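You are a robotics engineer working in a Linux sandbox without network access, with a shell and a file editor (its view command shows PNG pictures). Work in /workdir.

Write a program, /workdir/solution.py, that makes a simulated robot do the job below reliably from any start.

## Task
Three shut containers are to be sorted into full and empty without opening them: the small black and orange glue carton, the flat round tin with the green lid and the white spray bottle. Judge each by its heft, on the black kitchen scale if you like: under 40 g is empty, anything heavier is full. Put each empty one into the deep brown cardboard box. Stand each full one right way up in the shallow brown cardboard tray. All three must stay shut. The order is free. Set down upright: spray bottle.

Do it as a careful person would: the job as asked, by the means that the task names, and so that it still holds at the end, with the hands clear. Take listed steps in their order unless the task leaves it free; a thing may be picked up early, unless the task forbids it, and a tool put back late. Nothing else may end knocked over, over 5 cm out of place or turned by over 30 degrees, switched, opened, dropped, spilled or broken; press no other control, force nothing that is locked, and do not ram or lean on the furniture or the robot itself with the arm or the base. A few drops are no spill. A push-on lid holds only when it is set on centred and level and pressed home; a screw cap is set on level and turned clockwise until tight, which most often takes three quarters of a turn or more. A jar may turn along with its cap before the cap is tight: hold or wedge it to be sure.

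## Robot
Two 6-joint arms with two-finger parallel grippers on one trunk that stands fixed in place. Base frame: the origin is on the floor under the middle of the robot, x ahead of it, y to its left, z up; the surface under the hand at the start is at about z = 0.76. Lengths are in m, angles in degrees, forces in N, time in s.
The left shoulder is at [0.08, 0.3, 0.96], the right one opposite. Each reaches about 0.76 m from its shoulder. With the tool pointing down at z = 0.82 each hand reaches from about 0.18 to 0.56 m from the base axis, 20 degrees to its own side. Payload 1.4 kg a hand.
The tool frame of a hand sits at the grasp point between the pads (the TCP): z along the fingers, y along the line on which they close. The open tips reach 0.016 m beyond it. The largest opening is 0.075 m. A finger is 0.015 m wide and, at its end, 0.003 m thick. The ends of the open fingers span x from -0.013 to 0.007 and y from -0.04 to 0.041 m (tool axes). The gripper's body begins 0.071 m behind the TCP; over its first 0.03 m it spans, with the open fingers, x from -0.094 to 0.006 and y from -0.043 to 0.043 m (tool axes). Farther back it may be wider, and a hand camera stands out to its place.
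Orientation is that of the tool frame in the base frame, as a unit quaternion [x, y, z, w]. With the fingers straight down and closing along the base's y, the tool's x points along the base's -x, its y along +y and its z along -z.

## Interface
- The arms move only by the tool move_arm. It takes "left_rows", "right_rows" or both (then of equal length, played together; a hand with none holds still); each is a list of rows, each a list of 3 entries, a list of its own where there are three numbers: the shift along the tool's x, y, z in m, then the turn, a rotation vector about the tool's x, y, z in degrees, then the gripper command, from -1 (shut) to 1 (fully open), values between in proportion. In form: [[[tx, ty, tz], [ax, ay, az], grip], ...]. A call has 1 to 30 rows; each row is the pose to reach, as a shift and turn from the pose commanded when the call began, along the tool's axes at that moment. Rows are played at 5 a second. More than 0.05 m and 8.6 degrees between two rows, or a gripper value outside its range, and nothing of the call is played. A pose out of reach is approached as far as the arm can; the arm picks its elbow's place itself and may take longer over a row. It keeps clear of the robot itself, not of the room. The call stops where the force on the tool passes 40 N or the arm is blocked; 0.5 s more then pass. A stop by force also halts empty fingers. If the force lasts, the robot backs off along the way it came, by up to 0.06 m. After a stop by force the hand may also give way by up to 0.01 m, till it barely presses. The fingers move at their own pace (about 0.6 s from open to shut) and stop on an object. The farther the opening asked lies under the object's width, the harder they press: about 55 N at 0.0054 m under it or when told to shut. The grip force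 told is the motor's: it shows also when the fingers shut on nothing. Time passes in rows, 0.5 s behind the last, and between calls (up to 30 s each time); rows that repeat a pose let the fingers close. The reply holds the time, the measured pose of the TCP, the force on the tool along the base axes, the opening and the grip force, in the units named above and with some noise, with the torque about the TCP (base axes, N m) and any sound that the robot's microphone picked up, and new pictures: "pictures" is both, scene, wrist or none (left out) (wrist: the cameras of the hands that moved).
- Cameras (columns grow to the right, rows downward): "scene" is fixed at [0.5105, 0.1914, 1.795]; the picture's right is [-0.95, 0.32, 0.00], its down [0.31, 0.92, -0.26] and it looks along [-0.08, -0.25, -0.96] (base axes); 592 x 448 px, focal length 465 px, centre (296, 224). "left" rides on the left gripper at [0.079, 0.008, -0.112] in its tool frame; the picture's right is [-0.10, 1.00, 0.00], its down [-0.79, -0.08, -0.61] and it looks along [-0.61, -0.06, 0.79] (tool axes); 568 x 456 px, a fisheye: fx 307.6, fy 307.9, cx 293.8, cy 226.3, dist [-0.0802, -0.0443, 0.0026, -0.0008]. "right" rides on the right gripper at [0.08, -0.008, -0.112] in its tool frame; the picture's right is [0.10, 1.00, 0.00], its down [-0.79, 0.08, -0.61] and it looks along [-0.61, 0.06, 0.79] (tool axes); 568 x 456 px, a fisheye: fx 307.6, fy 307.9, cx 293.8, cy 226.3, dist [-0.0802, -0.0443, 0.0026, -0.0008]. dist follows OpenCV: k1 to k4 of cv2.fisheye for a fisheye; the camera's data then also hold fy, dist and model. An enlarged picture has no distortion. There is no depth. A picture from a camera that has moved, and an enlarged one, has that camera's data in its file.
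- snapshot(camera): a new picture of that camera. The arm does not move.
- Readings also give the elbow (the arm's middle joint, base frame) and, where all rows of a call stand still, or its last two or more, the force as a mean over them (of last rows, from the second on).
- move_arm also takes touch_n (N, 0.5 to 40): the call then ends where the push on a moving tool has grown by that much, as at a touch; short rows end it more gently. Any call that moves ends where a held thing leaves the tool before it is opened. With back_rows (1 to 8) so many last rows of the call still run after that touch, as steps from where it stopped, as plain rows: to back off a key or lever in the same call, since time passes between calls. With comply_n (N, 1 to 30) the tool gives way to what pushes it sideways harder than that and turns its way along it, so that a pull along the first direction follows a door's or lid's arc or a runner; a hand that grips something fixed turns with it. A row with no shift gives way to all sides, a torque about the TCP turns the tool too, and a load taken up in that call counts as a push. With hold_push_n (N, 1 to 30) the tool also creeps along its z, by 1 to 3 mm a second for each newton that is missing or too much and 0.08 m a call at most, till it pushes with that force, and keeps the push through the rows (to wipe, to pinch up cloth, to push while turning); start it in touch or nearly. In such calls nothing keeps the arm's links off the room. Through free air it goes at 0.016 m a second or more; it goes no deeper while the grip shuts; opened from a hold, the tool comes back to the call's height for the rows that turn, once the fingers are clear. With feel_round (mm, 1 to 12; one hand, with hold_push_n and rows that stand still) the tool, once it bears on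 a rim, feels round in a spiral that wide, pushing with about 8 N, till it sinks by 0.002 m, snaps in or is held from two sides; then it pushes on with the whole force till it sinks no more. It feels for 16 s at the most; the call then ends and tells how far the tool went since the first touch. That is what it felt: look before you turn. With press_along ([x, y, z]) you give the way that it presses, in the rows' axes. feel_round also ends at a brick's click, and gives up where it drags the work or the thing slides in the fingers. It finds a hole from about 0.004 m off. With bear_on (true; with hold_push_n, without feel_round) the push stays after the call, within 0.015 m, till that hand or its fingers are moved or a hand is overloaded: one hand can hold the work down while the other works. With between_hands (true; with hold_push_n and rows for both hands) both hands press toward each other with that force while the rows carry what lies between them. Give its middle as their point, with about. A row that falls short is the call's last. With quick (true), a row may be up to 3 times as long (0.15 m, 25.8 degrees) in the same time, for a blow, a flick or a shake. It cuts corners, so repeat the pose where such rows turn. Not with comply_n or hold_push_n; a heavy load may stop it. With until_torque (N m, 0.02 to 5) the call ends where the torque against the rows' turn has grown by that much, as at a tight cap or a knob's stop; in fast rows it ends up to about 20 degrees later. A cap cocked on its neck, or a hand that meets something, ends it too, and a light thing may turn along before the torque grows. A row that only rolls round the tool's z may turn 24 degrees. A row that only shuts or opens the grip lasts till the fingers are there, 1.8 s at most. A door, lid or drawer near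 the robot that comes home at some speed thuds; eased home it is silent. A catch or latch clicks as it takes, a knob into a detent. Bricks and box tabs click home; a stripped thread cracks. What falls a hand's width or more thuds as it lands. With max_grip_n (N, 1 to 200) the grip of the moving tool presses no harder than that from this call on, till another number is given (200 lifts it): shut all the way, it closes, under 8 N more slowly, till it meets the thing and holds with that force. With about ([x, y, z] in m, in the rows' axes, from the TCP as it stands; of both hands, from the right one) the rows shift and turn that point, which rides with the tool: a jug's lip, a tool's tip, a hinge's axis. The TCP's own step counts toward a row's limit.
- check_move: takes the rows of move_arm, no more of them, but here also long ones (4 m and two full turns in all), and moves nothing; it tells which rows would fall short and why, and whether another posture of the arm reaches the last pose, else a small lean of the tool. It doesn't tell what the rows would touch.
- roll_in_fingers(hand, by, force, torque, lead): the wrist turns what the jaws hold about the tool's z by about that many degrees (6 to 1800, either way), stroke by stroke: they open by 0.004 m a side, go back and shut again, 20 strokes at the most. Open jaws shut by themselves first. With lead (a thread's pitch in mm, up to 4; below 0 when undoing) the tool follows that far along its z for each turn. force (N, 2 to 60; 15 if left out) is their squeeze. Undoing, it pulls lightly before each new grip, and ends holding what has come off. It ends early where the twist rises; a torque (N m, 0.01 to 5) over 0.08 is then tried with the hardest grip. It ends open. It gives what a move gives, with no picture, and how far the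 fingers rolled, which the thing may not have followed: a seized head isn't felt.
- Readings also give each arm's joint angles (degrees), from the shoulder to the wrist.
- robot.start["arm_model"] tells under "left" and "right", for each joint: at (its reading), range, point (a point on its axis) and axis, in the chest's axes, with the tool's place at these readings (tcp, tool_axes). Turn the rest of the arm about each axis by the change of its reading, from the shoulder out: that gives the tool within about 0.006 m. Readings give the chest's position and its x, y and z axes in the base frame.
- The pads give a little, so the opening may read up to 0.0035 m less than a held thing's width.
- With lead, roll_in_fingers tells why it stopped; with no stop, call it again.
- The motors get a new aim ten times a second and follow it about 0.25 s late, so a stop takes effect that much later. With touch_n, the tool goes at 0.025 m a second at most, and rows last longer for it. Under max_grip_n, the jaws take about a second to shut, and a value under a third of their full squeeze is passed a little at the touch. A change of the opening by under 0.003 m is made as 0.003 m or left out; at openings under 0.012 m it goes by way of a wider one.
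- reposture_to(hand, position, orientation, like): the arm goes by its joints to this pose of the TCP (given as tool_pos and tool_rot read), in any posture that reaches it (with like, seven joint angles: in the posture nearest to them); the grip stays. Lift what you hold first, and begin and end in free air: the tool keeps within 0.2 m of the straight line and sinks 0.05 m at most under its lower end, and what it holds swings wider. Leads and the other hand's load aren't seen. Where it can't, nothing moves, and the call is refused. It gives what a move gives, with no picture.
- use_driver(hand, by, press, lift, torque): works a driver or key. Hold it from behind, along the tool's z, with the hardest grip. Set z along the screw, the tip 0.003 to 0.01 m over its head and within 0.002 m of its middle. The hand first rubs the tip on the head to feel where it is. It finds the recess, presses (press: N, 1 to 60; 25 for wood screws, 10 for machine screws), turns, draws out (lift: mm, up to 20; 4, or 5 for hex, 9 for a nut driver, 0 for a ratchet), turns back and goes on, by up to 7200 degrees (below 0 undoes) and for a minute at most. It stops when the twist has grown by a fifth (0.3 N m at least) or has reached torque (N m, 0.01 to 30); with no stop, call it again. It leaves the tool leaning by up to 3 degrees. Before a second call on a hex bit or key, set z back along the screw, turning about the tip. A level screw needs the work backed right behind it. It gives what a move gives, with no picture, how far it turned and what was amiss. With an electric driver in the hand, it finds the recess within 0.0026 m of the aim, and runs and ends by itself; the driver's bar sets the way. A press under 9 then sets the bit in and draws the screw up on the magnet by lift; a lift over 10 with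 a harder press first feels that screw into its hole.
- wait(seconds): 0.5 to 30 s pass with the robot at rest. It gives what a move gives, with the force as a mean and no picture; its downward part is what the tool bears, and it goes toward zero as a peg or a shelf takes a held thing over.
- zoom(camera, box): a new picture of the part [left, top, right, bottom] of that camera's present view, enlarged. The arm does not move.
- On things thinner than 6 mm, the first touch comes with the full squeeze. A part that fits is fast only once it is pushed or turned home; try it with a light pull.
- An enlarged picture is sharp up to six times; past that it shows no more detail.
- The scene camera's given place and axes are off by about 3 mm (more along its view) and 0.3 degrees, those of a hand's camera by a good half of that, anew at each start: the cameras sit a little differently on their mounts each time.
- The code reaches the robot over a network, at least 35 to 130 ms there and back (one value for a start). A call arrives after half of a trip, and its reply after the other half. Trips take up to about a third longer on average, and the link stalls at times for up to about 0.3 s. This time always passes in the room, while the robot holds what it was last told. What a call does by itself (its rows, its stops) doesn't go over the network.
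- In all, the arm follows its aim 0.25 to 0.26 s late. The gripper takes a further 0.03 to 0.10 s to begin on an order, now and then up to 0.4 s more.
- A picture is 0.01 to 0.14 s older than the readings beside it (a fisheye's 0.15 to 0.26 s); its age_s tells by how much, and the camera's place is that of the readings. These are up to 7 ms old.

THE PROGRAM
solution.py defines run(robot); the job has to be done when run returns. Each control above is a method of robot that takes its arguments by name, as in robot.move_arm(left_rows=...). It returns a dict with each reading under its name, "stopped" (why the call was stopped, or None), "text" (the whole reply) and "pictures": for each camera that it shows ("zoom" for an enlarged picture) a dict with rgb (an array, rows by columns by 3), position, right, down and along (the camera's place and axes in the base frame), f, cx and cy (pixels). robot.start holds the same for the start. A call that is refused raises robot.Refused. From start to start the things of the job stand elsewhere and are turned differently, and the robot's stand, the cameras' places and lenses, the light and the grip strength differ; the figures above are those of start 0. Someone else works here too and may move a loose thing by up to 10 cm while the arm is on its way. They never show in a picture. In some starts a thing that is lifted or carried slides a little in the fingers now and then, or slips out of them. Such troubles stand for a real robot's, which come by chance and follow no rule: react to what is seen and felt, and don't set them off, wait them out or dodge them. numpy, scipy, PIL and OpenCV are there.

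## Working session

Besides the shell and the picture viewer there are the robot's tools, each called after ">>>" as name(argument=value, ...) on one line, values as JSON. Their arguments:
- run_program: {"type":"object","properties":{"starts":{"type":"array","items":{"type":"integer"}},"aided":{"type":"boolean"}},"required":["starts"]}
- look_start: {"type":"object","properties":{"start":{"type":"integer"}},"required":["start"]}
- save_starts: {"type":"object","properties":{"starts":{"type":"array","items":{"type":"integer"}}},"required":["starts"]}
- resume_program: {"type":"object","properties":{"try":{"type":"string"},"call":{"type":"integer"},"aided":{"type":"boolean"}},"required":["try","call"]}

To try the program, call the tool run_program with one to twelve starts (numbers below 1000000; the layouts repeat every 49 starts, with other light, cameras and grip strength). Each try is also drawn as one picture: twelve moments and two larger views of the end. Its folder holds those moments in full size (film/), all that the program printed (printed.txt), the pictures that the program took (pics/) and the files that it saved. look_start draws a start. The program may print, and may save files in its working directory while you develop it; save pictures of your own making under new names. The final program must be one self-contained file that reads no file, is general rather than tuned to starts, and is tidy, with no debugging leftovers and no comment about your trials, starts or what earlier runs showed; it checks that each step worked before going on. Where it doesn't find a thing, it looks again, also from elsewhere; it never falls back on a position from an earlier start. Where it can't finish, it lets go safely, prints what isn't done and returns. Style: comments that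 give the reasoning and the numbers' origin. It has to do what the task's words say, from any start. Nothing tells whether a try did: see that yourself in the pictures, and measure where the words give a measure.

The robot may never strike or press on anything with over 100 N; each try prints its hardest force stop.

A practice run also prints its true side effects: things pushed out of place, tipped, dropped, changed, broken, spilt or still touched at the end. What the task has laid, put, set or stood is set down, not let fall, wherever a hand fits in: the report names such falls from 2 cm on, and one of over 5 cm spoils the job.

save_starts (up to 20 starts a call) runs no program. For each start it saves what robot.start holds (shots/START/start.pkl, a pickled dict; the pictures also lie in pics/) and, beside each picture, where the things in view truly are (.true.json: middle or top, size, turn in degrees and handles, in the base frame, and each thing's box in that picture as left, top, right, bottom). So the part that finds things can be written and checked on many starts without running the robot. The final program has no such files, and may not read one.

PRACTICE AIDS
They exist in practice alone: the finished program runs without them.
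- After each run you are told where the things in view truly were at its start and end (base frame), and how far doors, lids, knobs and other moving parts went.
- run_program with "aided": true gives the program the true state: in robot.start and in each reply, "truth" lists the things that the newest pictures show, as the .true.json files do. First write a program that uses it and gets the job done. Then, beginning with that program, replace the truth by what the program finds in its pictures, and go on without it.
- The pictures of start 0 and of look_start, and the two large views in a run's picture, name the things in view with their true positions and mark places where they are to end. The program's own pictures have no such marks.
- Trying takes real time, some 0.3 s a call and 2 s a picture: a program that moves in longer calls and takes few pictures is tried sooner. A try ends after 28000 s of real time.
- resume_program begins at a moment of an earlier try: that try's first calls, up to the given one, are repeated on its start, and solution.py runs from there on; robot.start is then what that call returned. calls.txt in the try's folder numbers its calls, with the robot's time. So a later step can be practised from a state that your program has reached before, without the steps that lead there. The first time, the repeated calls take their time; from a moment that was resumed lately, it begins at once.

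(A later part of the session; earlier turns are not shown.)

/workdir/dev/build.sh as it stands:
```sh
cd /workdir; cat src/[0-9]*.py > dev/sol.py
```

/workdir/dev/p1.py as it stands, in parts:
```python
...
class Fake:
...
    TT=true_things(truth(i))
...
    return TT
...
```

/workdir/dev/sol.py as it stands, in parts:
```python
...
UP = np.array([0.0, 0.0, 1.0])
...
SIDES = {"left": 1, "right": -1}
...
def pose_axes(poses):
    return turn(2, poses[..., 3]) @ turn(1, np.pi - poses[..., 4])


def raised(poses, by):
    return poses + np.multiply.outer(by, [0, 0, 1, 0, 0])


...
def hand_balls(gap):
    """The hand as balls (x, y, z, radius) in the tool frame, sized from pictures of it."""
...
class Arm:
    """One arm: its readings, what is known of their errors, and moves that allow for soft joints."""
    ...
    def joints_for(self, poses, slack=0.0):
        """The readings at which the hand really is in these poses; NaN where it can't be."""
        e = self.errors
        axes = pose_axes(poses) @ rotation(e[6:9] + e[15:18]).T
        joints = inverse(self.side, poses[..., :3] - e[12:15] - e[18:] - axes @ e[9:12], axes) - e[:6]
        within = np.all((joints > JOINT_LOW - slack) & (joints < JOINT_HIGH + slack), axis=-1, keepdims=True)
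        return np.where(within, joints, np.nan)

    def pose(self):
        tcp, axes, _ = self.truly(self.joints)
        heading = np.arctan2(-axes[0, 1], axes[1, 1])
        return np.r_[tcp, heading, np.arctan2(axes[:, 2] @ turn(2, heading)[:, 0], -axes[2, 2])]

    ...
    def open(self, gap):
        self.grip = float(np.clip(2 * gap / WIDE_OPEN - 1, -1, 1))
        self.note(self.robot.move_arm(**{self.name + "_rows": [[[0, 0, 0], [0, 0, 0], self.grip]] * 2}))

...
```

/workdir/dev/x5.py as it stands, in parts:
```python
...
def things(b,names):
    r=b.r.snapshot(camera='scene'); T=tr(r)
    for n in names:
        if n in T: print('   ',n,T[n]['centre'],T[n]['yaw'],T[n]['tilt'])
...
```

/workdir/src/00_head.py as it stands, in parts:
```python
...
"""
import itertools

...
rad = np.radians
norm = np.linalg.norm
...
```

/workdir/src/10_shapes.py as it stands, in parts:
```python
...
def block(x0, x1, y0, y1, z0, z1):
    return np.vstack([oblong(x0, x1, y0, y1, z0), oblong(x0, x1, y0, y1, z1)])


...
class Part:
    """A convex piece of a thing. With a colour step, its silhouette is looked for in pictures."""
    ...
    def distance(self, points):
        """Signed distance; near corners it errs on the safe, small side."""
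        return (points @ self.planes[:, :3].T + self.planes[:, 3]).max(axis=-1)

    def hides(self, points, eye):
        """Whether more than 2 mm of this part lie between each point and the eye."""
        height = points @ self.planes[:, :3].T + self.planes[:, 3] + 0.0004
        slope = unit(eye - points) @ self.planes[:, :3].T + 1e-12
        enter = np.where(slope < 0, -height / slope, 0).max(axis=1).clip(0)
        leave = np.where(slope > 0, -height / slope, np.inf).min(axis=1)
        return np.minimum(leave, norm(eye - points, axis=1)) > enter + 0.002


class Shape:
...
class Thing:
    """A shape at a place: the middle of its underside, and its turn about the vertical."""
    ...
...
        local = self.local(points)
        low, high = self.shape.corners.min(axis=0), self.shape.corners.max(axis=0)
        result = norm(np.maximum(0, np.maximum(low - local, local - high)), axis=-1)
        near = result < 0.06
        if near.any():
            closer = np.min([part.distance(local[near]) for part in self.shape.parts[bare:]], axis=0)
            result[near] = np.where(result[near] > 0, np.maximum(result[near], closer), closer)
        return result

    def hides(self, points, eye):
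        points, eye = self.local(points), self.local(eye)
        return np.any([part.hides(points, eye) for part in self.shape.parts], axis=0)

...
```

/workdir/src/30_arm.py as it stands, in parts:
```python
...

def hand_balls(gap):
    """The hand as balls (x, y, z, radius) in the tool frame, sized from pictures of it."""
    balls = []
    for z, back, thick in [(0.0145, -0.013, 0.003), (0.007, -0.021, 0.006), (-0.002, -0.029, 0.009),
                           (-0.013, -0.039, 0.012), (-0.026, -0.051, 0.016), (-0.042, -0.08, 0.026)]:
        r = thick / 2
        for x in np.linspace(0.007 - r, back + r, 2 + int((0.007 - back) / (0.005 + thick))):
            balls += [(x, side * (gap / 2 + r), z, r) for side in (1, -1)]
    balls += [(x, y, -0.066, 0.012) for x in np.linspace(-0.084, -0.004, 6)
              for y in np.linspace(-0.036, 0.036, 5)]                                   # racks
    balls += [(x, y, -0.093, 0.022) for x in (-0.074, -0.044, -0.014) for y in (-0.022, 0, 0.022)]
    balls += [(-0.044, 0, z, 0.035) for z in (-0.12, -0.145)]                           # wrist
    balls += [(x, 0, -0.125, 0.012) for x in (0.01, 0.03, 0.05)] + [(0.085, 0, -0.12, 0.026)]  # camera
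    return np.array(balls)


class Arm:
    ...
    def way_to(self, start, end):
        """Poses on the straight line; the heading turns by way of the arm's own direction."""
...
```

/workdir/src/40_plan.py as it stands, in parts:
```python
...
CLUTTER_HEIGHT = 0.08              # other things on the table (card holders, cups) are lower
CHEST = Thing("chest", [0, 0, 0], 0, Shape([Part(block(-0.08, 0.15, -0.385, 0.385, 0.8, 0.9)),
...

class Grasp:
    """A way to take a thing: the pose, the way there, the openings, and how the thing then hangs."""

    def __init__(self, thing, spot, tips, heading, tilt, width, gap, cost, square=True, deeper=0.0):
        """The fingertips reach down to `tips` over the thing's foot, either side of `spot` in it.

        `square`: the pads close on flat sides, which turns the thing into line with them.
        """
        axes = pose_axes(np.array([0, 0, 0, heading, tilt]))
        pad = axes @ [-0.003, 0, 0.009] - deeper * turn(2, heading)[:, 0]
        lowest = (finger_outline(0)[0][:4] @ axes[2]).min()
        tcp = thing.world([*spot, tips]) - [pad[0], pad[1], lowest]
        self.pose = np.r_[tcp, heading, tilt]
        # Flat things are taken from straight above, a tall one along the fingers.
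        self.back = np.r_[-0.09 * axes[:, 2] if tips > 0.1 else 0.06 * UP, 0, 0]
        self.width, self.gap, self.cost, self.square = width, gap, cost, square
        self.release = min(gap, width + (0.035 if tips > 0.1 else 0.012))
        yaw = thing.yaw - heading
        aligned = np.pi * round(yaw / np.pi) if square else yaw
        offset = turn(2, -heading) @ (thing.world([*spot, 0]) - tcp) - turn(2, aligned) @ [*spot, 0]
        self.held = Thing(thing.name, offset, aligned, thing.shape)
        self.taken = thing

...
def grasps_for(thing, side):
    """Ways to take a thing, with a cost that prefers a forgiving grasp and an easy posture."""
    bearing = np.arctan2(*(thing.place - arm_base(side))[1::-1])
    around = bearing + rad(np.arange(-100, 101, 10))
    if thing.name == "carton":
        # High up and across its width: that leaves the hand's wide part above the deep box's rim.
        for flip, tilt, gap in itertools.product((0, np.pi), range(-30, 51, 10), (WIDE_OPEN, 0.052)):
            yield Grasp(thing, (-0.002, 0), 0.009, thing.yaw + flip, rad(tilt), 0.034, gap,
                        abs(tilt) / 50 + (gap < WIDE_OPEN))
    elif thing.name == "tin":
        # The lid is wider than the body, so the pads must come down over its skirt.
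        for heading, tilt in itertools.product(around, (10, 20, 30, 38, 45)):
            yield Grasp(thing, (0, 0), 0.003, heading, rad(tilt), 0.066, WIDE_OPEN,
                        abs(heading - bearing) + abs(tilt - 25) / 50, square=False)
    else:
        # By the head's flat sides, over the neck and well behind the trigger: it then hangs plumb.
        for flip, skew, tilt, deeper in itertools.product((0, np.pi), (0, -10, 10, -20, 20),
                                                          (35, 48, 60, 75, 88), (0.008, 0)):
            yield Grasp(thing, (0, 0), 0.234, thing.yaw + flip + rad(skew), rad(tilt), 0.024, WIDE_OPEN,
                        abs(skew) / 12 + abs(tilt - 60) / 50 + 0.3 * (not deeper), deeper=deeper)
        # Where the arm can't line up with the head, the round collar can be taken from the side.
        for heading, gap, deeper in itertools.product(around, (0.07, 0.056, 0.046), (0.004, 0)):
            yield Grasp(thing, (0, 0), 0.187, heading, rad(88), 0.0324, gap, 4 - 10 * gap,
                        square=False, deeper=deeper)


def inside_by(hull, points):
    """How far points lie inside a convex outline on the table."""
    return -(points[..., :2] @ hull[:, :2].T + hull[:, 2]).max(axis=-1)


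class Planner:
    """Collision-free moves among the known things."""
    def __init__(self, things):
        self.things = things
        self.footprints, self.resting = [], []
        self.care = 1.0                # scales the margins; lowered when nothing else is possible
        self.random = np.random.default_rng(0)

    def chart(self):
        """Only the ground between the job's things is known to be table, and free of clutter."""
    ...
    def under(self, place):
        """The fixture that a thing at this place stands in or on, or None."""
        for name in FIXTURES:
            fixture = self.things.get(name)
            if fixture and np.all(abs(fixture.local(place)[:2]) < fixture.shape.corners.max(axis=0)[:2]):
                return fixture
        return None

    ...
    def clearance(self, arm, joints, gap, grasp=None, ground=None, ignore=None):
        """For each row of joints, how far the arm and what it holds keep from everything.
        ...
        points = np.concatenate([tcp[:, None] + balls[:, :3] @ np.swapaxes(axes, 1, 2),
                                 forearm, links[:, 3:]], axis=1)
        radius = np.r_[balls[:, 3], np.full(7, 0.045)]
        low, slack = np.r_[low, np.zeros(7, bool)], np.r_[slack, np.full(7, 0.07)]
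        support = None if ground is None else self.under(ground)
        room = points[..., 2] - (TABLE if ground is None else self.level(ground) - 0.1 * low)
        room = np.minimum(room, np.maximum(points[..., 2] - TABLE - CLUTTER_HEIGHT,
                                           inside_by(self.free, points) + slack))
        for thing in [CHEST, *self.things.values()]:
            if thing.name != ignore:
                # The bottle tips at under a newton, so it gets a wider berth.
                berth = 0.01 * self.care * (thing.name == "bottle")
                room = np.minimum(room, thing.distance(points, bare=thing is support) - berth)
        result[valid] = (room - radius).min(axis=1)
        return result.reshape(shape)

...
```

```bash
            # The camera sits at (0.08, 0, -0.112); 18 degrees off the tool's axis it sees best.
            seen = [0.08, 0, -0.112] + distance * np.array([-np.sin(rad(18)), 0, np.cos(rad(18))])
            pose[:3] = target - pose_axes(pose) @ seen
            joints = arm.joints_for(pose)
            if self.clearance(arm, joints, arm.gap) > margin:
                path = self.route(arm, joints, margin)
                if path is not None:
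                    return path
        return None

    def takes(self, arm, thing):
        """The grasps that this arm can make, best first."""
        grasps, result = list(grasps_for(thing, arm.side)), []
        ways = arm.joints_for(np.array([[g.pose + share * g.back for share in np.linspace(0, 1, 5)]
                                        + [raised(g.pose, 0.03)] for g in grasps]))
        for grasp, joints in zip(grasps, ways):
            if np.isnan(joints).any():
                continue
            room = self.clearance(arm, joints, grasp.gap, ground=thing.place, ignore=thing.name).min()
            # The thing itself: with open fingers on the way in, and with nearly shut ones.
            checks = [(grasp.gap, share) for share in np.linspace(0, 0.6, 6)]
            checks += [] if grasp.square else [(grasp.width + 0.006, 0)]
            fits = min((thing.distance((grasp.pose + share * grasp.back)[:3]
                                       + hand_balls(gap)[:, :3] @ pose_axes(grasp.pose).T)
                        - hand_balls(gap)[:, 3]).min() for gap, share in checks)
            if room > 0.007 * self.care and fits > 0.002:
                grasp.cost += 100 * max(0, 0.02 - room) + 200 * max(0, 0.004 - fits) + strain(joints)
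                result.append(grasp)
        return sorted(result, key=lambda grasp: grasp.cost)

    def spots(self, arm, grasp, goal):
        """Poses that set the held thing down at the goal, and how much each is disliked."""
        if goal == "table":
            places = np.array([(x, y, TABLE) for x in np.arange(0.25, 0.7, 0.03)
                               for y in np.arange(-0.3, 0.31, 0.03)])
            places = places[(inside_by(self.table, places) > 0.01) & [not self.under(p) for p in places]]
            costs = 8 * norm(places[:, :2] - [0.42, 0], axis=1)       # both arms reach there with ease
            places, costs = places[np.argsort(costs)[:40]], np.sort(costs)[:40]
            headings = rad(np.arange(0, 360, 20))
        else:
            fixture = self.things[goal]
            xs, ys = {"scale": ((0, 0.015, 0.03), (-0.02, 0, 0.02)), "box": ((-0.03, 0, 0.03), (0,)),
                      "tray": (np.arange(-0.07, 0.071, 0.01), (-0.028, 0, 0.028))}[goal]
            local = np.array([(x, y, 0) for x in xs for y in ys])
            places = fixture.world(local)
            places[:, 2] = self.level(fixture.place)
            costs = 10 * abs(local[:, 1]) + 5 * abs(local[:, 0])
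            if goal == "tray":      # at one end, to leave room; a tall thing at the far one
                costs -= 25 * abs(local[:, 0])
                costs -= 10 * grasp.held.shape.height * norm(places - arm_base(arm.side), axis=1)
            headings = fixture.yaw - grasp.held.yaw + rad(np.arange(0, 360, 15))
        count = len(places)
        places, costs = np.repeat(places, len(headings), axis=0), np.repeat(costs, len(headings))
        poses = grasp.pose_for(places, np.tile(headings, count))
        if goal == "scale":         # wholly on the platform, clear of the display
            corners = grasp.held.world(grasp.held.shape.corners)
            corners = fixture.local(poses[:, None, :3] + corners @ np.swapaxes(turn(2, poses[:, 3]), 1, 2))
            on = np.all((corners[..., :2] > [-0.06, -0.08]) & (corners[..., :2] < [0.105, 0.08]), axis=(1, 2))
            poses, costs = poses[on], costs[on]
        return poses, costs

    def carry(self, arm, grasp, start, end):
        """The lowest way from one pose to another: up, across over the table, and down."""
        foot = -grasp.held.place[2]
        margin = 0.018 * self.care
        middle, across = (start + end)[:2] / 2, unit((end - start)[1::-1] * [-1, 1])
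        for height in TABLE + foot + np.array([0.05, 0.075, 0.112, 0.14, 0.18]):
            up, over = (np.r_[pose[:2], height, pose[3:]] for pose in (start, end))
            rise, fall = arm.way_to(start, up), arm.way_to(over, end)
            if np.isnan(arm.joints_for(np.vstack([rise, fall]))).any():
                continue
            for aside in (0, 0.04, -0.04, 0.08, -0.08, 0.13, -0.13, 0.19, -0.19):
                way = arm.way_to(up, over)
                way[:, :2] += np.outer(np.sin(np.linspace(0, np.pi, len(way))), aside * across)
                joints = arm.joints_for(way)
                if np.isnan(joints).any() or abs(np.diff(joints, axis=0)).max() > 0.35:
                    continue
                over_table = inside_by(self.table, way)
                if over_table.min() < min(0, over_table[0], over_table[-1]) - 0.005:
                    continue
                room = self.clearance(arm, joints, grasp.width, grasp)
                spare = np.minimum(*(room[k] - 0.002 + 0.2 * norm(way[:, :2] - way[k, :2], axis=1)
                                     for k in (0, -1)))
                height_clear = self.clearance(arm, arm.joints_for(raised(way[[0, -1]], -0.012)), grasp.width, grasp)
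                if min(room[0], room[-1]) > margin / 3 and np.all(room >= np.minimum(margin, spare)) \
                        and height_clear.min() > 0:
                    return way
        return None

    def delivery(self, arm, grasp, start, goal, then=None):
        """Where and by which way to set the held thing down: (cost, pose, way across), or None.

        `then` can turn a spot down by the thing as it would stand there.
        """
        poses, costs = self.spots(arm, grasp, goal)
        joints = arm.joints_for(np.stack([raised(poses, dz) for dz in (0, 0.02, 0.045)] + [poses + grasp.back], axis=1))
        able = ~np.isnan(joints).any(axis=(1, 2))
        if not able.any():
            return None
        poses, joints = poses[able], joints[able]
        costs = costs[able] + [strain(q) for q in joints] + 0.3 * abs(joints[:, 0, 5] - arm.joints_for(start, 1)[5])
        ground = grasp.thing_at(poses[0]).place
        room = np.minimum(self.clearance(arm, joints[:, :3], grasp.release, grasp, ground).min(axis=1),
                          self.clearance(arm, joints[:, 3], grasp.release, None, ground, grasp.held.name))
        wanted = 0.035 if goal == "table" else 0.02
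        costs += 200 * np.maximum(0, wanted - room)
        order = [k for k in np.argsort(costs) if room[k] > 0.005 * self.care]
        for k in order[:3] + order[3:60:4]:
            way = self.carry(arm, grasp, start, poses[k])
            if way is not None and (then is None or then(grasp.thing_at(poses[k]))):
                return costs[k] + 10 * (way[0, 2] - poses[k, 2]), poses[k], way
        return None

    def transfer(self, arm, thing, goal, then=None, choices=3):
        """The best grasp by which this arm can bring a thing to the goal: (cost, grasp), or None."""
        plans, tried = [], set()
        for grasp in self.takes(arm, thing):
            # Grasps that hold the thing alike can be delivered alike.
            kind = (grasp.pose[4], grasp.width, round(np.cos(grasp.held.yaw), 1) * (thing.shape.period > 0))
            if kind not in tried:
                tried.add(kind)
                delivery = self.delivery(arm, grasp, grasp.pose, goal, then)
                if delivery:
                    plans.append((grasp.cost + delivery[0], grasp))
                if len(plans) == choices:
                    break
        return min(plans, key=lambda plan: plan[0], default=None)

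    def onward(self, arm, goal):
        """A test of whether that arm could take a thing on to the goal from where it is set down."""
        return lambda thing: self.transfer(arm, thing, goal, choices=1) is not None

    def plan(self, arms, thing, goal):
        """(arm, grasp, goal, then) of the next move: to the goal, or to within the other arm's reach."""
        direct = [(plan, arm) for arm in arms if (plan := self.transfer(arm, thing, goal))]
        if direct:
            (_, grasp), arm = min(direct, key=lambda option: option[0][0])
            return arm, grasp, goal, None
        finisher = min(arms, key=lambda arm: norm(self.things[goal].place - arm_base(arm.side)))
        for arm in sorted(arms, key=lambda arm: arm is finisher):
            plan = self.transfer(arm, thing, "table", self.onward(finisher, goal), choices=1)
            if plan:
                return arm, plan[1], "table", self.onward(finisher, goal)
        return None


def strain(joints):
    """A cost for postures near the joints' limits, where corrections would run out of room."""
    spare = np.minimum(joints - JOINT_LOW, JOINT_HIGH - joints).min()
    return max(0.0, 1 - spare / rad(20)) ** 2 * 1.5


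E
python3 - <<'E'
import re
s=open('10_shapes.py').read()
s=s.replace('''    """Parts, painted or creased edges, and the level outlines by which it is first spotted."""

    def __init__(self, parts, marks, plan, period):
        self.parts, self.marks, self.plan = parts, marks, np.vstack(plan)
''','''    """What a thing looks like. The first part of a fixture is what things stand on.

    marks: painted or creased edges. plan: the level outlines by which it is first spotted.
    tints: oblongs on it, each with the least and the most that its colour can be.
    """

    def __init__(self, parts, marks=(), plan=(), period=0, tints=()):
        self.parts, self.marks, self.plan, self.tints = parts, list(marks), plan, tints
''')
s=s.replace('''        self.radius = norm(self.corners[:, :2], axis=1).max()
''','''        self.radius = norm(self.corners[:, :2], axis=1).max()
        seams = np.vstack([part.corners[part.seams[:, 2:]] for part in parts])
        skin = np.vstack([self.corners, along_segments(*seams.swapaxes(0, 1), seams[:, 0], ANY_STEP, 0.015)[:, 0]])
        self.skin = skin[np.unique(np.round(skin / 0.018), axis=0, return_index=True)[1]]
''')
s=s.replace('''    parts = [Part(block(*wall, 0, height)) for wall in walls] + [Part(block(-a, a, -b, b, 0, FLOOR))]''','''    parts = [Part(block(-a, a, -b, b, 0, FLOOR))] + [Part(block(*wall, 0, height)) for wall in walls]''')
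s=s.replace('''    return Shape(parts, [rim, floor, foot], [rim], 180)''','''    return Shape(parts, [rim, floor, foot], rim, 180, [(oblong(-0.09, 0.09, -0.04, 0.04, height), BROWN)])''')
s=s.replace('''    return Shape([body] + tabs, [label, bar], [top, label, bar], 360)''','''    tints = [(oblong(-0.035, 0.03, -0.006, 0.013, 0.026), ORANGE), (oblong(0.037, 0.057, -0.014, 0.014, 0.026), NOT_RED)]
    return Shape([body] + tabs, [label, bar], np.vstack([top, label, bar]), 360, tints)''')
s=s.replace('''    return Shape([lid, body], [], [outline(ring(0.032, 0.032, 0.016, count=32), GREENER)], 0)''','''    return Shape([lid, body], [], outline(ring(0.032, 0.032, 0.016, count=32), GREENER), 0,
                 [(oblong(-0.02, 0.02, -0.02, 0.02, 0.019), NOT_RED)])''')
s=s.replace('''    return Shape(parts, [], plan, 360)''','''    tints = [(oblong(-0.036, 0.024, -0.006, 0.006, 0.27), WHITE), (oblong(-0.054, -0.048, -0.004, 0.004, 0.267), GREEN)]
    return Shape(parts, [], np.vstack(plan), 360, tints)''')
s=s.replace('''    return Shape([slab, button], [display], [top, display], 360)''','''    return Shape([slab, button], [display], np.vstack([top, display]), 360,
                 [(oblong(-0.06, 0.09, -0.07, 0.07, 0.018), GREY)])''')
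s=s.replace('''MORE_ORANGE = unit([1, 1, 1])
''','''MORE_ORANGE = unit([1, 1, 1])
# Bounds on the same three numbers, wide enough for shade, glare and the cameras' colour casts.
BROWN = ([0, 0.15, 0.3], [9, 1, 1.1])
ORANGE = ([4, 0.22, 0.15], [9, 9, 9])
NOT_RED = ([0, -9, -9], [9, 0.12, 9])
GREEN = ([0, -9, -9], [9, -0.08, 9])
WHITE = ([4.9, -0.25, -0.25], [9, 0.25, 0.3])
GREY = ([0, -0.3, -0.3], [5.1, 0.3, 0.35])
''')
s=s.replace('''    def distance(self, points):
        """Signed distances to the thing; beyond 6 cm only a lower bound."""''','''    def distance(self, points, bare=False):
        """Signed distances to the thing (`bare`: without its floor); beyond 6 cm a lower bound."""''')
s=s.replace("for part in self.shape.parts], axis=0)\n            result[near]","for part in self.shape.parts[bare:]], axis=0)\n            result[near]")
open('10_shapes.py','w').write(s)
s=open('40_plan.py').read()
s=s.replace('''Part(block(-0.03, 0.09, -0.05, 0.05, 0.9, 1.8))],
                                           [], [np.zeros((1, 4, 3))], 0))''','''Part(block(-0.03, 0.09, -0.05, 0.05, 0.9, 1.8))]))''')
open('40_plan.py','w').write(s)
E
cd ..; sh dev/build.sh; cat > dev/p1.py <<'E'
from v1 import *
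class Fake:
    def __init__(s,i): s.start=start(i)
def things_of(i):
    TT=true_things(truth(i))
    for k in (i+49,i-49):
        if 0<=k<60: TT={**true_things(truth(k)),**TT}
    if 'tray' not in TT: TT['tray']=Thing('tray',[.48,.3,.76],1.4)
    return TT
def sim(i,verd={'carton':'box','tin':'tray','bottle':'tray'}):
    TT=things_of(i); f=Fake(i); arms=[Arm(f,n) for n in SIDES]; P=Planner(TT); P.chart()
    for a in arms: a.joints=PARKED.copy()
    todo={'carton':['scale',verd['carton']],'tin':['scale',verd['tin']],'bottle':[verd['bottle']]}; out=[]; t0=time.time()
    for step in range(12):
        left=[n for n in todo if todo[n]]
        if not left: break
        left.sort(key=lambda n:(P.under(TT[n].place) or CHEST).name!='scale')
        plan=None
        for P.care in (1,.5):
            for n in left:
                if todo[n][0]=='scale' and any(m!=n and P.under(TT[m].place) is TT['scale'] for m in todo): continue
                plan=P.plan(arms,TT[n],todo[n][0])
                if plan: break
            if plan: break
        if not plan: out.append('STUCK '+str(left)); break
        a,g,goal,then=plan; c,pose,way=P.delivery(a,g,g.pose,goal,then)
        r=P.route(a,a.joints_for(g.pose+g.back))
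        room=P.clearance(a,a.joints_for(pose),g.release,g,g.thing_at(pose).place)
        out.append(f"{n[0]}{a.name[0].upper()}>{goal[:2]}(t{np.degrees(g.pose[4]):.0f} c{g.cost:.1f} m{room*1000:.0f} h{(way[0,2]+g.held.place[2]-.76)*100:.0f}{' neck' if g.width==.0324 else ''}{' sk' if n=='bottle' and g.square and abs(np.sin(g.pose[3]-TT[n].yaw))>.1 else ''}{' LOW' if P.care<1 else ''}{' NOROUTE' if r is None else ''})")
        TT[n]=g.thing_at(pose)
        if goal!='table': todo[n].pop(0)
    print(i,f'{time.time()-t0:.0f}s',' '.join(out),flush=True)
if __name__=='__main__':
    for i in eval(sys.argv[1]): sim(i)
E
export OMP_NUM_THREADS=1 OPENBLAS_NUM_THREADS=1; (timeout 250 python3 dev/p1.py 'range(0,6)' > /tmp/a.txt 2>&1 &  timeout 250 python3 dev/p1.py '[29,10,12,37]' > /tmp/b.txt 2>&1; wait); cat /tmp/a.txt /tmp/b.txt
```

```text
0 75s cR>sc(t-10 c0.2 m20 h11 NOROUTE) cR>bo(t-10 c1.1 m10 h11 NOROUTE) bR>tr(t75 c0.3 m22 h5 NOROUTE) tR>ta(t30 c3.7 m16 h5 LOW) tR>sc(t20 c0.5 m17 h11 NOROUTE) tR>ta(t20 c0.5 m17 h11) tL>tr(t45 c1.0 m8 h5)
1 10s cL>ta(t0 c0.0 m23 h5 NOROUTE) cR>sc(t0 c0.2 m23 h11 NOROUTE) cR>bo(t0 c0.0 m10 h11 NOROUTE) tR>sc(t30 c1.0 m16 h11 NOROUTE) tR>ta(t20 c0.5 m17 h11) tL>tr(t20 c0.5 m17 h5 NOROUTE) bL>tr(t75 c2.6 m21 h7 sk)
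2 14s cR>sc(t20 c0.4 m23 h11) cR>bo(t20 c0.4 m10 h11 NOROUTE) bR>tr(t75 c0.3 m22 h5 NOROUTE) tR>sc(t45 c2.2 m14 h11 NOROUTE) tR>ta(t20 c0.5 m17 h11) tL>tr(t38 c0.8 m12 h7 NOROUTE)
3 4s cR>sc(t10 c0.2 m23 h11 NOROUTE) cR>bo(t10 c0.2 m10 h11) tR>sc(t30 c0.7 m16 h11 NOROUTE) tR>tr(t20 c0.5 m14 h11) bR>tr(t75 c2.5 m21 h5 sk NOROUTE)
4 5s cR>sc(t10 c0.2 m23 h11 NOROUTE) cR>bo(t20 c0.4 m10 h11) tL>ta(t45 c1.7 m14 h5 NOROUTE) tR>sc(t20 c0.5 m17 h11 NOROUTE) tR>tr(t45 c1.0 m8 h11 NOROUTE) bR>tr(t88 c2.7 m21 h5 sk NOROUTE)
5 6s cR>sc(t20 c0.4 m22 h11 NOROUTE) cR>bo(t20 c0.4 m10 h11) tR>sc(t38 c1.0 m15 h11 NOROUTE) tR>ta(t20 c0.5 m17 h11) tL>tr(t20 c0.5 m16 h5 NOROUTE) bL>tr(t75 c0.4 m22 h5)
29 6s cR>sc(t30 c0.6 m22 h11 NOROUTE) cR>bo(t30 c0.6 m10 h11 NOROUTE) tR>sc(t45 c1.0 m14 h11) tR>ta(t20 c0.5 m17 h11) tL>tr(t20 c0.5 m17 h5 NOROUTE) STUCK ['bottle']
10 9s cR>sc(t-20 c1.9 m17 h11) cR>bo(t30 c0.6 m10 h11) tR>sc(t38 c1.1 m15 h11) tR>ta(t20 c0.5 m17 h11) tL>tr(t20 c0.5 m17 h5 NOROUTE) bR>ta(t88 c3.1 m58 h5 sk) bL>tr(t60 c1.6 m22 h5 sk NOROUTE)
12 3s cR>sc(t20 c0.4 m23 h11 NOROUTE) cR>bo(t20 c0.4 m10 h11 NOROUTE) tR>sc(t30 c0.5 m16 h11 NOROUTE) tR>tr(t45 c1.1 m9 h11 NOROUTE) bR>tr(t88 c1.9 m18 h5 sk NOROUTE)
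37 4s cR>sc(t30 c1.2 m22 h11 NOROUTE) cR>bo(t20 c0.4 m10 h11) tR>sc(t30 c0.5 m16 h11) tR>tr(t45 c1.1 m9 h11 NOROUTE) bL>tr(t75 c2.6 m21 h5 sk NOROUTE)
```

```bash
cd /workdir; python3 - <<'E'
s=open('src/40_plan.py').read()
a=s.index('CHEST = Thing'); b=s.index('class Grasp')
s=s[:a]+'''TRUNK = [Thing(name, [0, 0, 0], 0, Shape([Part(block(*size))])) for name, size in
         (("chest", (-0.08, 0.15, -0.385, 0.385, 0.8, 0.9)), ("mast", (-0.03, 0.09, -0.05, 0.05, 0.9, 1.8)))]


'''+s[b:]
s=s.replace('[CHEST, *self.things.values()]','[*TRUNK, *self.things.values()]')
open('src/40_plan.py','w').write(s)
s=open('src/10_shapes.py').read()
s=s.replace('near = result < 0.06','near = result < 0.08').replace('beyond 6 cm','beyond 8 cm')
open('src/10_shapes.py','w').write(s)
E
sed -i 's/or CHEST/or TRUNK[0]/' dev/p1.py; sh dev/build.sh; cat > dev/p2.py <<'E'
from p1 import *
np.set_printoptions(precision=1,suppress=True,linewidth=200)
i=int(sys.argv[1]); n=sys.argv[2]; TT=things_of(i); f=Fake(i); arms=[Arm(f,k) for k in SIDES]; P=Planner(TT); P.chart()
for k in sys.argv[3:]: del TT[k]
for a in arms:
    t=TT[n]
    for g in grasps_for(t,a.side):
        q=a.joints_for(np.array([g.pose,g.pose+g.back,raised(g.pose,.05)]))
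        if np.isnan(q[0]).any(): continue
        room=P.clearance(a,q,g.gap,ground=t.place,ignore=n)
        fits=[(t.distance((g.pose+sh*g.back)[:3]+hand_balls(gap)[:,:3]@pose_axes(g.pose).T)-hand_balls(gap)[:,3]).min() for gap,sh in[(g.gap,0),(g.gap,.2),(g.width+.006,0)]]
        if room[0]>0: print(a.name,np.degrees(g.pose[3:]),g.gap,g.width,room*1000,np.array(fits)*1000,np.degrees(q[0]))
E
python3 dev/p2.py 29 bottle | head -30;  python3 dev/p2.py 0 tin bottle | head -30
```

```text
left [-53.6  88. ] 0.07 0.0324 [   87.8    83.6 -1000. ] [ 0.3  2.8 -8.4] [ 15.5  76.1  31.3 -14.8  51.9  -1.6]
left [-53.6  88. ] 0.07 0.0324 [87.8 82.4 94.6] [ 3.   2.8 -7. ] [ 15.2  74.1  35.3 -16.9  51.7  -1.6]
left [-53.6  88. ] 0.056 0.0324 [   87.8    83.6 -1000. ] [-3.8  1.3 -8.4] [ 15.5  76.1  31.3 -14.8  51.9  -1.6]
left [-53.6  88. ] 0.056 0.0324 [87.8 82.4 94.6] [-2.6  2.8 -7. ] [ 15.2  74.1  35.3 -16.9  51.7  -1.6]
left [-53.6  88. ] 0.046 0.0324 [   87.8    83.6 -1000. ] [-6.8 -1.7 -8.4] [ 15.5  76.1  31.3 -14.8  51.9  -1.6]
left [-53.6  88. ] 0.046 0.0324 [87.8 82.4 94.6] [-6.6  1.5 -7. ] [ 15.2  74.1  35.3 -16.9  51.7  -1.6]
left [-43.6  88. ] 0.07 0.0324 [ 87.8  72.3 116.1] [-1.5  2.8 -8.4] [ 17.9  68.3  47.1 -23.1  64.3  -1. ]
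left [-43.6  88. ] 0.07 0.0324 [ 87.8  71.  117.2] [-2.9  2.8 -7. ] [ 17.7  66.9  49.7 -24.4  64.2  -1. ]
left [-43.6  88. ] 0.056 0.0324 [ 87.8  72.3 116.1] [-6.3  1.7 -8.4] [ 17.9  68.3  47.1 -23.1  64.3  -1. ]
left [-43.6  88. ] 0.056 0.0324 [ 87.8  71.  117.2] [-7.   2.8 -7. ] [ 17.7  66.9  49.7 -24.4  64.2  -1. ]
left [-43.6  88. ] 0.046 0.0324 [ 87.8  72.3 116.1] [-7.  -1.9 -8.4] [ 17.9  68.3  47.1 -23.1  64.3  -1. ]
left [-43.6  88. ] 0.046 0.0324 [ 87.8  71.  117.2] [-7.   0.8 -7. ] [ 17.7  66.9  49.7 -24.4  64.2  -1. ]
left [-33.6  88. ] 0.07 0.0324 [ 87.8  77.  136.9] [-3.5  2.8 -8.4] [ 20.6  64.8  53.9 -26.7  77.1  -0.5]
left [-33.6  88. ] 0.07 0.0324 [ 87.8  75.9 137.8] [-1.3  3.  -7. ] [ 20.5  63.6  56.4 -27.9  77.   -0.5]
left [-33.6  88. ] 0.056 0.0324 [ 87.8  77.  136.9] [-7.   0.6 -8.4] [ 20.6  64.8  53.9 -26.7  77.1  -0.5]
left [-33.6  88. ] 0.056 0.0324 [ 87.8  75.9 137.8] [-7.   2.8 -7. ] [ 20.5  63.6  56.4 -27.9  77.   -0.5]
left [-33.6  88. ] 0.046 0.0324 [ 87.8  77.  136.9] [-7.  -3.5 -8.4] [ 20.6  64.8  53.9 -26.7  77.1  -0.5]
left [-33.6  88. ] 0.046 0.0324 [ 87.8  75.9 137.8] [-7.  -1.1 -7. ] [ 20.5  63.6  56.4 -27.9  77.   -0.5]
left [-23.6  88. ] 0.07 0.0324 [ 87.8  83.8 135.6] [-2.9  2.8 -7. ] [ 23.6  63.8  56.  -27.8  90.   -0. ]
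left [-23.6  88. ] 0.07 0.0324 [ 87.8  83.4 136.3] [-1.   2.8 -7. ] [ 23.6  62.6  58.4 -29.   90.    0. ]
left [-23.6  88. ] 0.056 0.0324 [ 87.8  83.8 135.6] [-7.   0.9 -7. ] [ 23.6  63.8  56.  -27.8  90.   -0. ]
left [-23.6  88. ] 0.056 0.0324 [ 87.8  83.4 136.3] [-7.   2.8 -7. ] [ 23.6  62.6  58.4 -29.   90.    0. ]
left [-23.6  88. ] 0.046 0.0324 [ 87.8  83.8 135.6] [-7.   2.8 -7. ] [ 23.6  63.8  56.  -27.8  90.   -0. ]
left [-23.6  88. ] 0.046 0.0324 [ 87.8  83.4 136.3] [-7.   2.8 -7. ] [ 23.6  62.6  58.4 -29.   90.    0. ]
left [-13.6  88. ] 0.07 0.0324 [ 81.5  68.3 127.4] [-7.   2.8 -6.5] [ 26.5  64.8  53.9 -26.7 102.9   0.5]
left [-13.6  88. ] 0.07 0.0324 [ 82.   67.9 127.8] [-5.6  2.8 -3.1] [ 26.6  63.6  56.4 -27.9 103.    0.5]
left [-13.6  88. ] 0.056 0.0324 [ 81.5  68.3 127.4] [-7.   2.8 -6.5] [ 26.5  64.8  53.9 -26.7 102.9   0.5]
left [-13.6  88. ] 0.056 0.0324 [ 82.   67.9 127.8] [-5.1  3.8 -3.1] [ 26.6  63.6  56.4 -27.9 103.    0.5]
left [-13.6  88. ] 0.046 0.0324 [ 81.5  68.3 127.4] [-7.   2.8 -6.5] [ 26.5  64.8  53.9 -26.7 102.9   0.5]
left [-13.6  88. ] 0.046 0.0324 [ 82.   67.9 127.8] [-3.9  5.  -3.1] [ 26.6  63.6  56.4 -27.9 103.    0.5]
left [-56.5  45. ] 0.075 0.066 [    7.4 -1000.  -1000. ] [5.1 5.1 3.6] [ 33.3  82.4  24.2  30.8  73.8 -16.9]
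left [-46.5  45. ] 0.075 0.066 [ 2.9 15.1 14. ] [5.1 5.1 3.6] [34.9 77.3 35.  23.3 81.8 -8.3]
left [-36.5  45. ] 0.075 0.066 [ 0.  11.6 10.1] [5.  5.  3.5] [36.5 76.1 37.6 21.4 90.   0. ]
right [-39.7  45. ] 0.075 0.066 [ 0.7 12.6 11.2] [5.1 5.2 3.6] [ 29.2  68.1  49.7  42.4 131.3  61.3]
right [60.3 30. ] 0.075 0.066 [ 0.8 33.2 32.7] [5.  5.4 3.5] [ 16.7  66.2  49.4  41.7  69.8 -39.5]
right [70.3 30. ] 0.075 0.066 [ 4.6 30.8 20.8] [5.1 5.3 3.6] [ 16.1  71.   39.5  50.9  66.1 -50.2]Exception ignored on flushing sys.stdout:
BrokenPipeError: [Errno 32] Broken pipe
```

```bash
cd /workdir; python3 - <<'E'
s=open('src/40_plan.py').read()
a=s.index('        for heading, gap, deeper in itertools.product(around, (0.07'); b=s.index('def inside_by')
s=s[:a]+'''        # Pointing a little upwards keeps the fingers' sloping backs under the head's tail.
        for heading, tilt, gap in itertools.product(around, (100, 110), (0.075, 0.06, 0.05)):
            yield Grasp(thing, (0, 0), 0.191, heading, rad(tilt), 0.0324, gap, 4 - 10 * gap, square=False)


'''+s[b:]
a=s.index('            rise, fall = arm.way_to(start, up)'); b=s.index('    def delivery')
s=s[:a]+'''            if np.isnan(arm.joints_for(np.vstack([arm.way_to(start, up), arm.way_to(over, end)]))).any():
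                continue
            # Beside a wall the ends may be tight, but they must be free above what is below them.
            ends = self.clearance(arm, arm.joints_for(np.array([up, over, raised(up, -0.012), raised(over, -0.012)])),
                                  grasp.width, grasp)
            if ends[:2].min() < margin / 3 or ends.min() < 0:
                continue
            for aside in (0, 0.04, -0.04, 0.08, -0.08, 0.13, -0.13, 0.19, -0.19):
                way = arm.way_to(up, over)
                way[:, :2] += np.outer(np.sin(np.linspace(0, np.pi, len(way))), aside * across)
                joints, over_table = arm.joints_for(way), inside_by(self.table, way)
                if np.isnan(joints).any() or abs(np.diff(joints, axis=0)).max() > 0.35 \\
                        or over_table.min() < min(0, over_table[0], over_table[-1]) - 0.005:
                    continue
                need = np.minimum(*(ends[k] - 0.002 + 0.2 * norm(way - way[-k], axis=1) for k in (0, 1)))
                need = np.minimum(margin, need)
                if all(np.all(self.clearance(arm, joints[rows], grasp.width, grasp) >= need[rows])
                       for rows in (np.s_[2::5], np.s_[:])):      # a coarse pass first saves time
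                    return way
        return None

'''+s[b:]
s=s.replace("0.2 * norm(way - way[-k], axis=1)","0.2 * norm((way - way[-k])[:, :2], axis=1)")
open('src/40_plan.py','w').write(s)
s=open('src/30_arm.py').read()
s=s.replace("def hand_balls(gap):","@functools.cache\ndef hand_balls(gap):")
open('src/30_arm.py','w').write(s)
s=open('src/00_head.py').read()
s=s.replace("import itertools","import copy\nimport functools\nimport itertools")
open('src/00_head.py','w').write(s)
E
sh dev/build.sh; python3 dev/p2.py 29 bottle | awk '{print}' | cut -c1-110 | grep -v -E '\[ ?-[3-9]\.[0-9]? +[-0-9]' | head -24; python3 -m cProfile -s cumtime dev/p1.py '[0]' | head -30 | cut -c1-200
```

```text
left [-53.6 100. ] 0.075 0.0324 [64.6 48.9 92.4] [ 1.5  6.7 -4.4] [ 14.9  77.6  40.8 -41.1  52.    7.9]
left [-53.6 110. ] 0.075 0.0324 [   45.2 -1000.     90.2] [ 3.7 14.2  2.3] [ 14.9  88.   30.5 -53.4  54.1  15.
left [-53.6 110. ] 0.06 0.0324 [   45.2 -1000.     90.2] [ 2.3 12.9  2.3] [ 14.9  88.   30.5 -53.4  54.1  15.3
left [-53.6 110. ] 0.05 0.0324 [   45.2 -1000.     90.2] [2.3 9.9 2.3] [ 14.9  88.   30.5 -53.4  54.1  15.3]
left [-43.6 100. ] 0.075 0.0324 [ 64.6  46.1 111.6] [ 3.   7.2 -4.4] [ 17.4  70.9  54.  -46.   64.3   4.9]
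left [-43.6 100. ] 0.06 0.0324 [ 64.6  46.1 111.6] [-2.4  6.7 -4.4] [ 17.4  70.9  54.  -46.   64.3   4.9]
left [-43.6 110. ] 0.075 0.0324 [   45.2 -1000.     95.2] [ 5.8 14.2  2.3] [ 17.5  78.9  48.8 -59.7  65.6   9.
left [-43.6 110. ] 0.06 0.0324 [   45.2 -1000.     95.2] [ 2.3 12.1  2.3] [ 17.5  78.9  48.8 -59.7  65.6   9.5
left [-43.6 110. ] 0.05 0.0324 [   45.2 -1000.     95.2] [2.3 8.5 2.3] [ 17.5  78.9  48.8 -59.7  65.6   9.5]
left [-33.6 100. ] 0.075 0.0324 [ 64.6  48.9 114.6] [ 3.6  7.4 -4.4] [ 20.4  67.6  60.5 -48.4  77.    2.3]
left [-33.6 100. ] 0.06 0.0324 [ 64.6  48.9 114.6] [-2.1  6.7 -4.4] [ 20.4  67.6  60.5 -48.4  77.    2.3]
left [-33.6 110. ] 0.075 0.0324 [   45.2 -1000.     95.2] [ 6.3 14.2  2.3] [ 20.4  75.1  56.4 -62.   77.7   4.
left [-33.6 110. ] 0.06 0.0324 [   45.2 -1000.     95.2] [2.3 9.5 2.3] [ 20.4  75.1  56.4 -62.   77.7   4.6]
left [-33.6 110. ] 0.05 0.0324 [   45.2 -1000.     95.2] [2.3 8.5 2.3] [ 20.4  75.1  56.4 -62.   77.7   4.6]
left [-23.6 100. ] 0.075 0.0324 [ 64.6  48.9 112. ] [ 1.7  6.7 -2.9] [ 23.6  66.6  62.5 -49.1  90.   -0. ]
left [-23.6 110. ] 0.075 0.0324 [   45.2 -1000.     91.1] [ 1.5 12.   2.3] [ 23.6  74.   58.7 -62.6  90.   -0.
left [-23.6 110. ] 0.06 0.0324 [   45.2 -1000.     91.1] [ 0.2 12.   2.3] [ 23.6  74.   58.7 -62.6  90.   -0. 
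left [-23.6 110. ] 0.05 0.0324 [   45.2 -1000.     91.1] [ 2.3 11.7  2.3] [ 23.6  74.   58.7 -62.6  90.   -0. 
left [-13.6 100. ] 0.06 0.0324 [ 59.5  34.9 104.3] [-1.3  7.3  2.7] [ 26.7  67.6  60.5 -48.4 103.   -2.3]
left [-13.6 100. ] 0.05 0.0324 [ 59.5  34.9 104.3] [1.4 8.5 2.7] [ 26.7  67.6  60.5 -48.4 103.   -2.3]
left [-13.6 110. ] 0.06 0.0324 [   41.  -1000.     84.5] [-1.1  9.4  3.3] [ 26.7  75.1  56.4 -62.  102.3  -4.6
left [-13.6 110. ] 0.05 0.0324 [   41.  -1000.     84.5] [2.2 8.2 3.3] [ 26.7  75.1  56.4 -62.  102.3  -4.6]
left [  6.4 110. ] 0.05 0.0324 [   27.2 -1000.     76.7] [-2.   2.7  2.3] [ 32.2  88.   30.5 -53.4 125.9 -15.3
right [  4. 100.] 0.05 0.0324 [46.7 42.8 96.3] [-2.1  3.2  2.8] [ 30.1  71.7  52.4 -45.2 115.7  -4.9]
0 55s cR>sc(t-10 c0.2 m20 h11) cR>bo(t-10 c1.1 m10 h11) bR>tr(t75 c0.3 m22 h5) tR>ta(t30 c3.7 m16 h5 LOW) tR>sc(t20 c0.5 m17 h11) tR>ta(t20 c0.5 m17 h11) tL>tr(t45 c1.0 m8 h5)
         9662986 function calls (9648231 primitive calls) in 55.839 seconds

   Ordered by: cumulative time

   ncalls  tottime  percall  cumtime  percall filename:lineno(function)
    380/1    0.003    0.000   55.840   55.840 {built-in method builtins.exec}
        1    0.000    0.000   55.840   55.840 p1.py:1(<module>)
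        1    0.001    0.001   55.441   55.441 p1.py:10(sim)
    49/37    0.011    0.000   54.171    1.464 sol.py:1062(transfer)
   146/50    0.045    0.000   53.946    1.079 sol.py:1038(delivery)
       24    0.000    0.000   48.526    2.022 sol.py:1079(<lambda>)
    10689    1.427    0.000   48.026    0.004 sol.py:880(clearance)
    92065    9.124    0.000   42.838    0.000 sol.py:246(distance)
        9    0.000    0.000   29.844    3.316 sol.py:1081(plan)
   149661   11.014    0.000   25.951    0.000 sol.py:133(distance)
   793033   21.011    0.000   21.011    0.000 {method 'reduce' of 'numpy.ufunc' objects}
   297796    0.128    0.000   16.773    0.000 {method 'max' of 'numpy.ndarray' objects}
   297825    0.074    0.000   16.644    0.000 _methods.py:41(_amax)
      445    0.278    0.001   14.095    0.032 sol.py:1010(carry)
    12566    0.038    0.000    8.084    0.001 sol.py:1033(<genexpr>)
     6455    0.004    0.000    8.084    0.001 {built-in method builtins.all}
   141481    0.893    0.000    4.489    0.000 _linalg.py:2623(norm)
       49    0.074    0.002    4.241    0.087 sol.py:959(takes)
    18061    0.525    0.000    2.831    0.000 sol.py:647(joints_for)
    24694    0.828    0.000    2.248    0.000 sol.py:844(inside_by)
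   111891    2.134    0.000    2.134    0.000 sol.py:240(local)
    18063    1.006    0.000    1.704    0.000 sol.py:567(inverse)
    27058    0.012    0.000    1.491    0.000 {built-in method builtins.min}
    19706    0.134    0.000    1.478    0.000 sol.py:971(<genexpr>)
```

```bash
cd /workdir; python3 - <<'E'
s=open('src/10_shapes.py').read()
s=s.replace('''        return (points @ self.planes[:, :3].T + self.planes[:, 3]).max(axis=-1)''','''        return (self.planes[:, :3] @ points.T + self.planes[:, 3:]).max(axis=0)''')
a=s.index('        local = self.local(points)\n        low, high'); b=s.index('    def hides(self, points, eye):\n        points, eye')
s=s[:a]+'''        x, y, z = np.moveaxis(points - self.place, -1, 0)
        result = np.maximum(np.sqrt(x * x + y * y) - self.shape.radius, z - self.shape.height)
        near = result < 0.08
        if near.any():
            local = self.local(points[near])
            result[near] = np.min([part.distance(local) for part in self.shape.parts[bare:]], axis=0)
        return result

'''+s[b:]
open('src/10_shapes.py','w').write(s)
s=open('src/40_plan.py').read()
s=s.replace('''        # Flat things are taken from straight above, a tall one along the fingers.
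        self.back = np.r_[-0.09 * axes[:, 2] if tips > 0.1 else 0.06 * UP, 0, 0]''','''        # Flat things are taken from straight above, a tall one along the fingers but never from below.
        self.back = np.r_[np.maximum(-0.09 * axes[:, 2], [-1, -1, 0]) if tips > 0.1 else 0.06 * UP, 0, 0]''')
s=s.replace('''        self.care = 1.0                # scales the margins; lowered when nothing else is possible
''','''        # The margins, lowered when nothing else is possible. The bottle tips at under a newton,
        # so it gets a berth on top of them.
        self.care, self.berth = 1.0, 0.01
''')
s=s.replace('''                # The bottle tips at under a newton, so it gets a wider berth.
                berth = 0.01 * self.care * (thing.name == "bottle")
''','''                berth = self.berth * (thing.name == "bottle")
''')
s=s.replace("return -(points[..., :2] @ hull[:, :2].T + hull[:, 2]).max(axis=-1)","return -np.max([a * points[..., 0] + b * points[..., 1] + c for a, b, c in hull], axis=0)")
open('src/40_plan.py','w').write(s)
s=open('dev/p1.py').read()
a=s.index("        for P.care in"); b=s.index("        if not plan: out")
s=s[:a]+'''        for P.berth,n,P.care in itertools.product((.01,0),left,(1,.5)):
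            if todo[n][0]=='scale' and any(m!=n and P.under(TT[m].place) is TT['scale'] for m in todo): continue
            plan=P.plan(arms,TT[n],todo[n][0])
            if plan: break
'''+s[b:]
s=s.replace("{' LOW' if P.care<1 else ''}","{' LOW' if P.care<1 else ''}{' NOBERTH' if P.berth==0 else ''}")
s=s.replace('''(t{np.degrees(g.pose[4]):.0f} c{g.cost:.1f} m{room*1000:.0f} h{(way[0,2]+g.held.place[2]-.76)*100:.0f}''','''({np.degrees(g.pose[4]):.0f} m{room*1000:.0f}{' c%.1f'%g.cost if g.cost>1.8 else ''}''')
open('dev/p1.py','w').write(s)
E
sh dev/build.sh; export OMP_NUM_THREADS=1 OPENBLAS_NUM_THREADS=1; (timeout 500 python3 dev/p1.py 'range(0,25)' > /tmp/a.txt 2>&1 &  timeout 500 python3 dev/p1.py 'range(25,49)' > /tmp/b.txt 2>&1; wait); cat /tmp/a.txt /tmp/b.txt
```

```text
0 2s cR>sc(-10 m20) cR>bo(-10 m10) bR>tr(75 m22) STUCK ['tin']
1 4s cL>ta(0 m23) cR>sc(0 m23) cR>bo(0 m10) tR>sc(30 m16) tR>ta(20 m17) tL>tr(20 m17) bL>tr(75 m21 c2.8 sk)
2 6s cR>sc(20 m23) cR>bo(20 m10) bR>tr(75 m22) tR>sc(45 m14 c2.5) tR>ta(20 m17) tL>tr(38 m12)
3 1s cR>sc(10 m23) cR>bo(10 m10) tR>sc(30 m16) tR>tr(20 m14) bR>tr(75 m21 c2.7 sk)
4 1s cR>sc(0 m22) cR>bo(20 m10) tL>ta(45 m14 c2.0) tR>sc(20 m17) tR>tr(45 m8) bR>tr(88 m21 c2.7 sk)
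5 2s cR>sc(20 m22) cR>bo(20 m10) tR>sc(38 m15) tR>ta(20 m17) tL>tr(20 m16) bL>tr(75 m21)
6 2s cR>sc(-10 m20) cR>bo(0 m10) tR>sc(20 m17) tR>tr(30 m14) bL>tr(48 m22)
7 2s cR>sc(10 m23) cR>bo(0 m10) tR>sc(45 m14) tR>ta(20 m17) tL>tr(20 m17) bL>tr(48 m22)
8 2s cR>sc(0 m23) cR>bo(0 m10) tR>sc(10 m17) tR>tr(38 m12) bR>tr(75 m21)
9 60s cR>sc(10 m23 c2.4) cR>bo(20 m10) tR>sc(45 m14 c1.8) bL>tr(48 m22) tR>ta(20 m17) tL>tr(45 m9)
10 4s cR>sc(-20 m17 c1.9) cR>bo(30 m10) tR>sc(38 m15) tR>ta(20 m17) tL>tr(20 m17) bR>ta(88 m67 c3.1 sk) bL>tr(48 m22)
```

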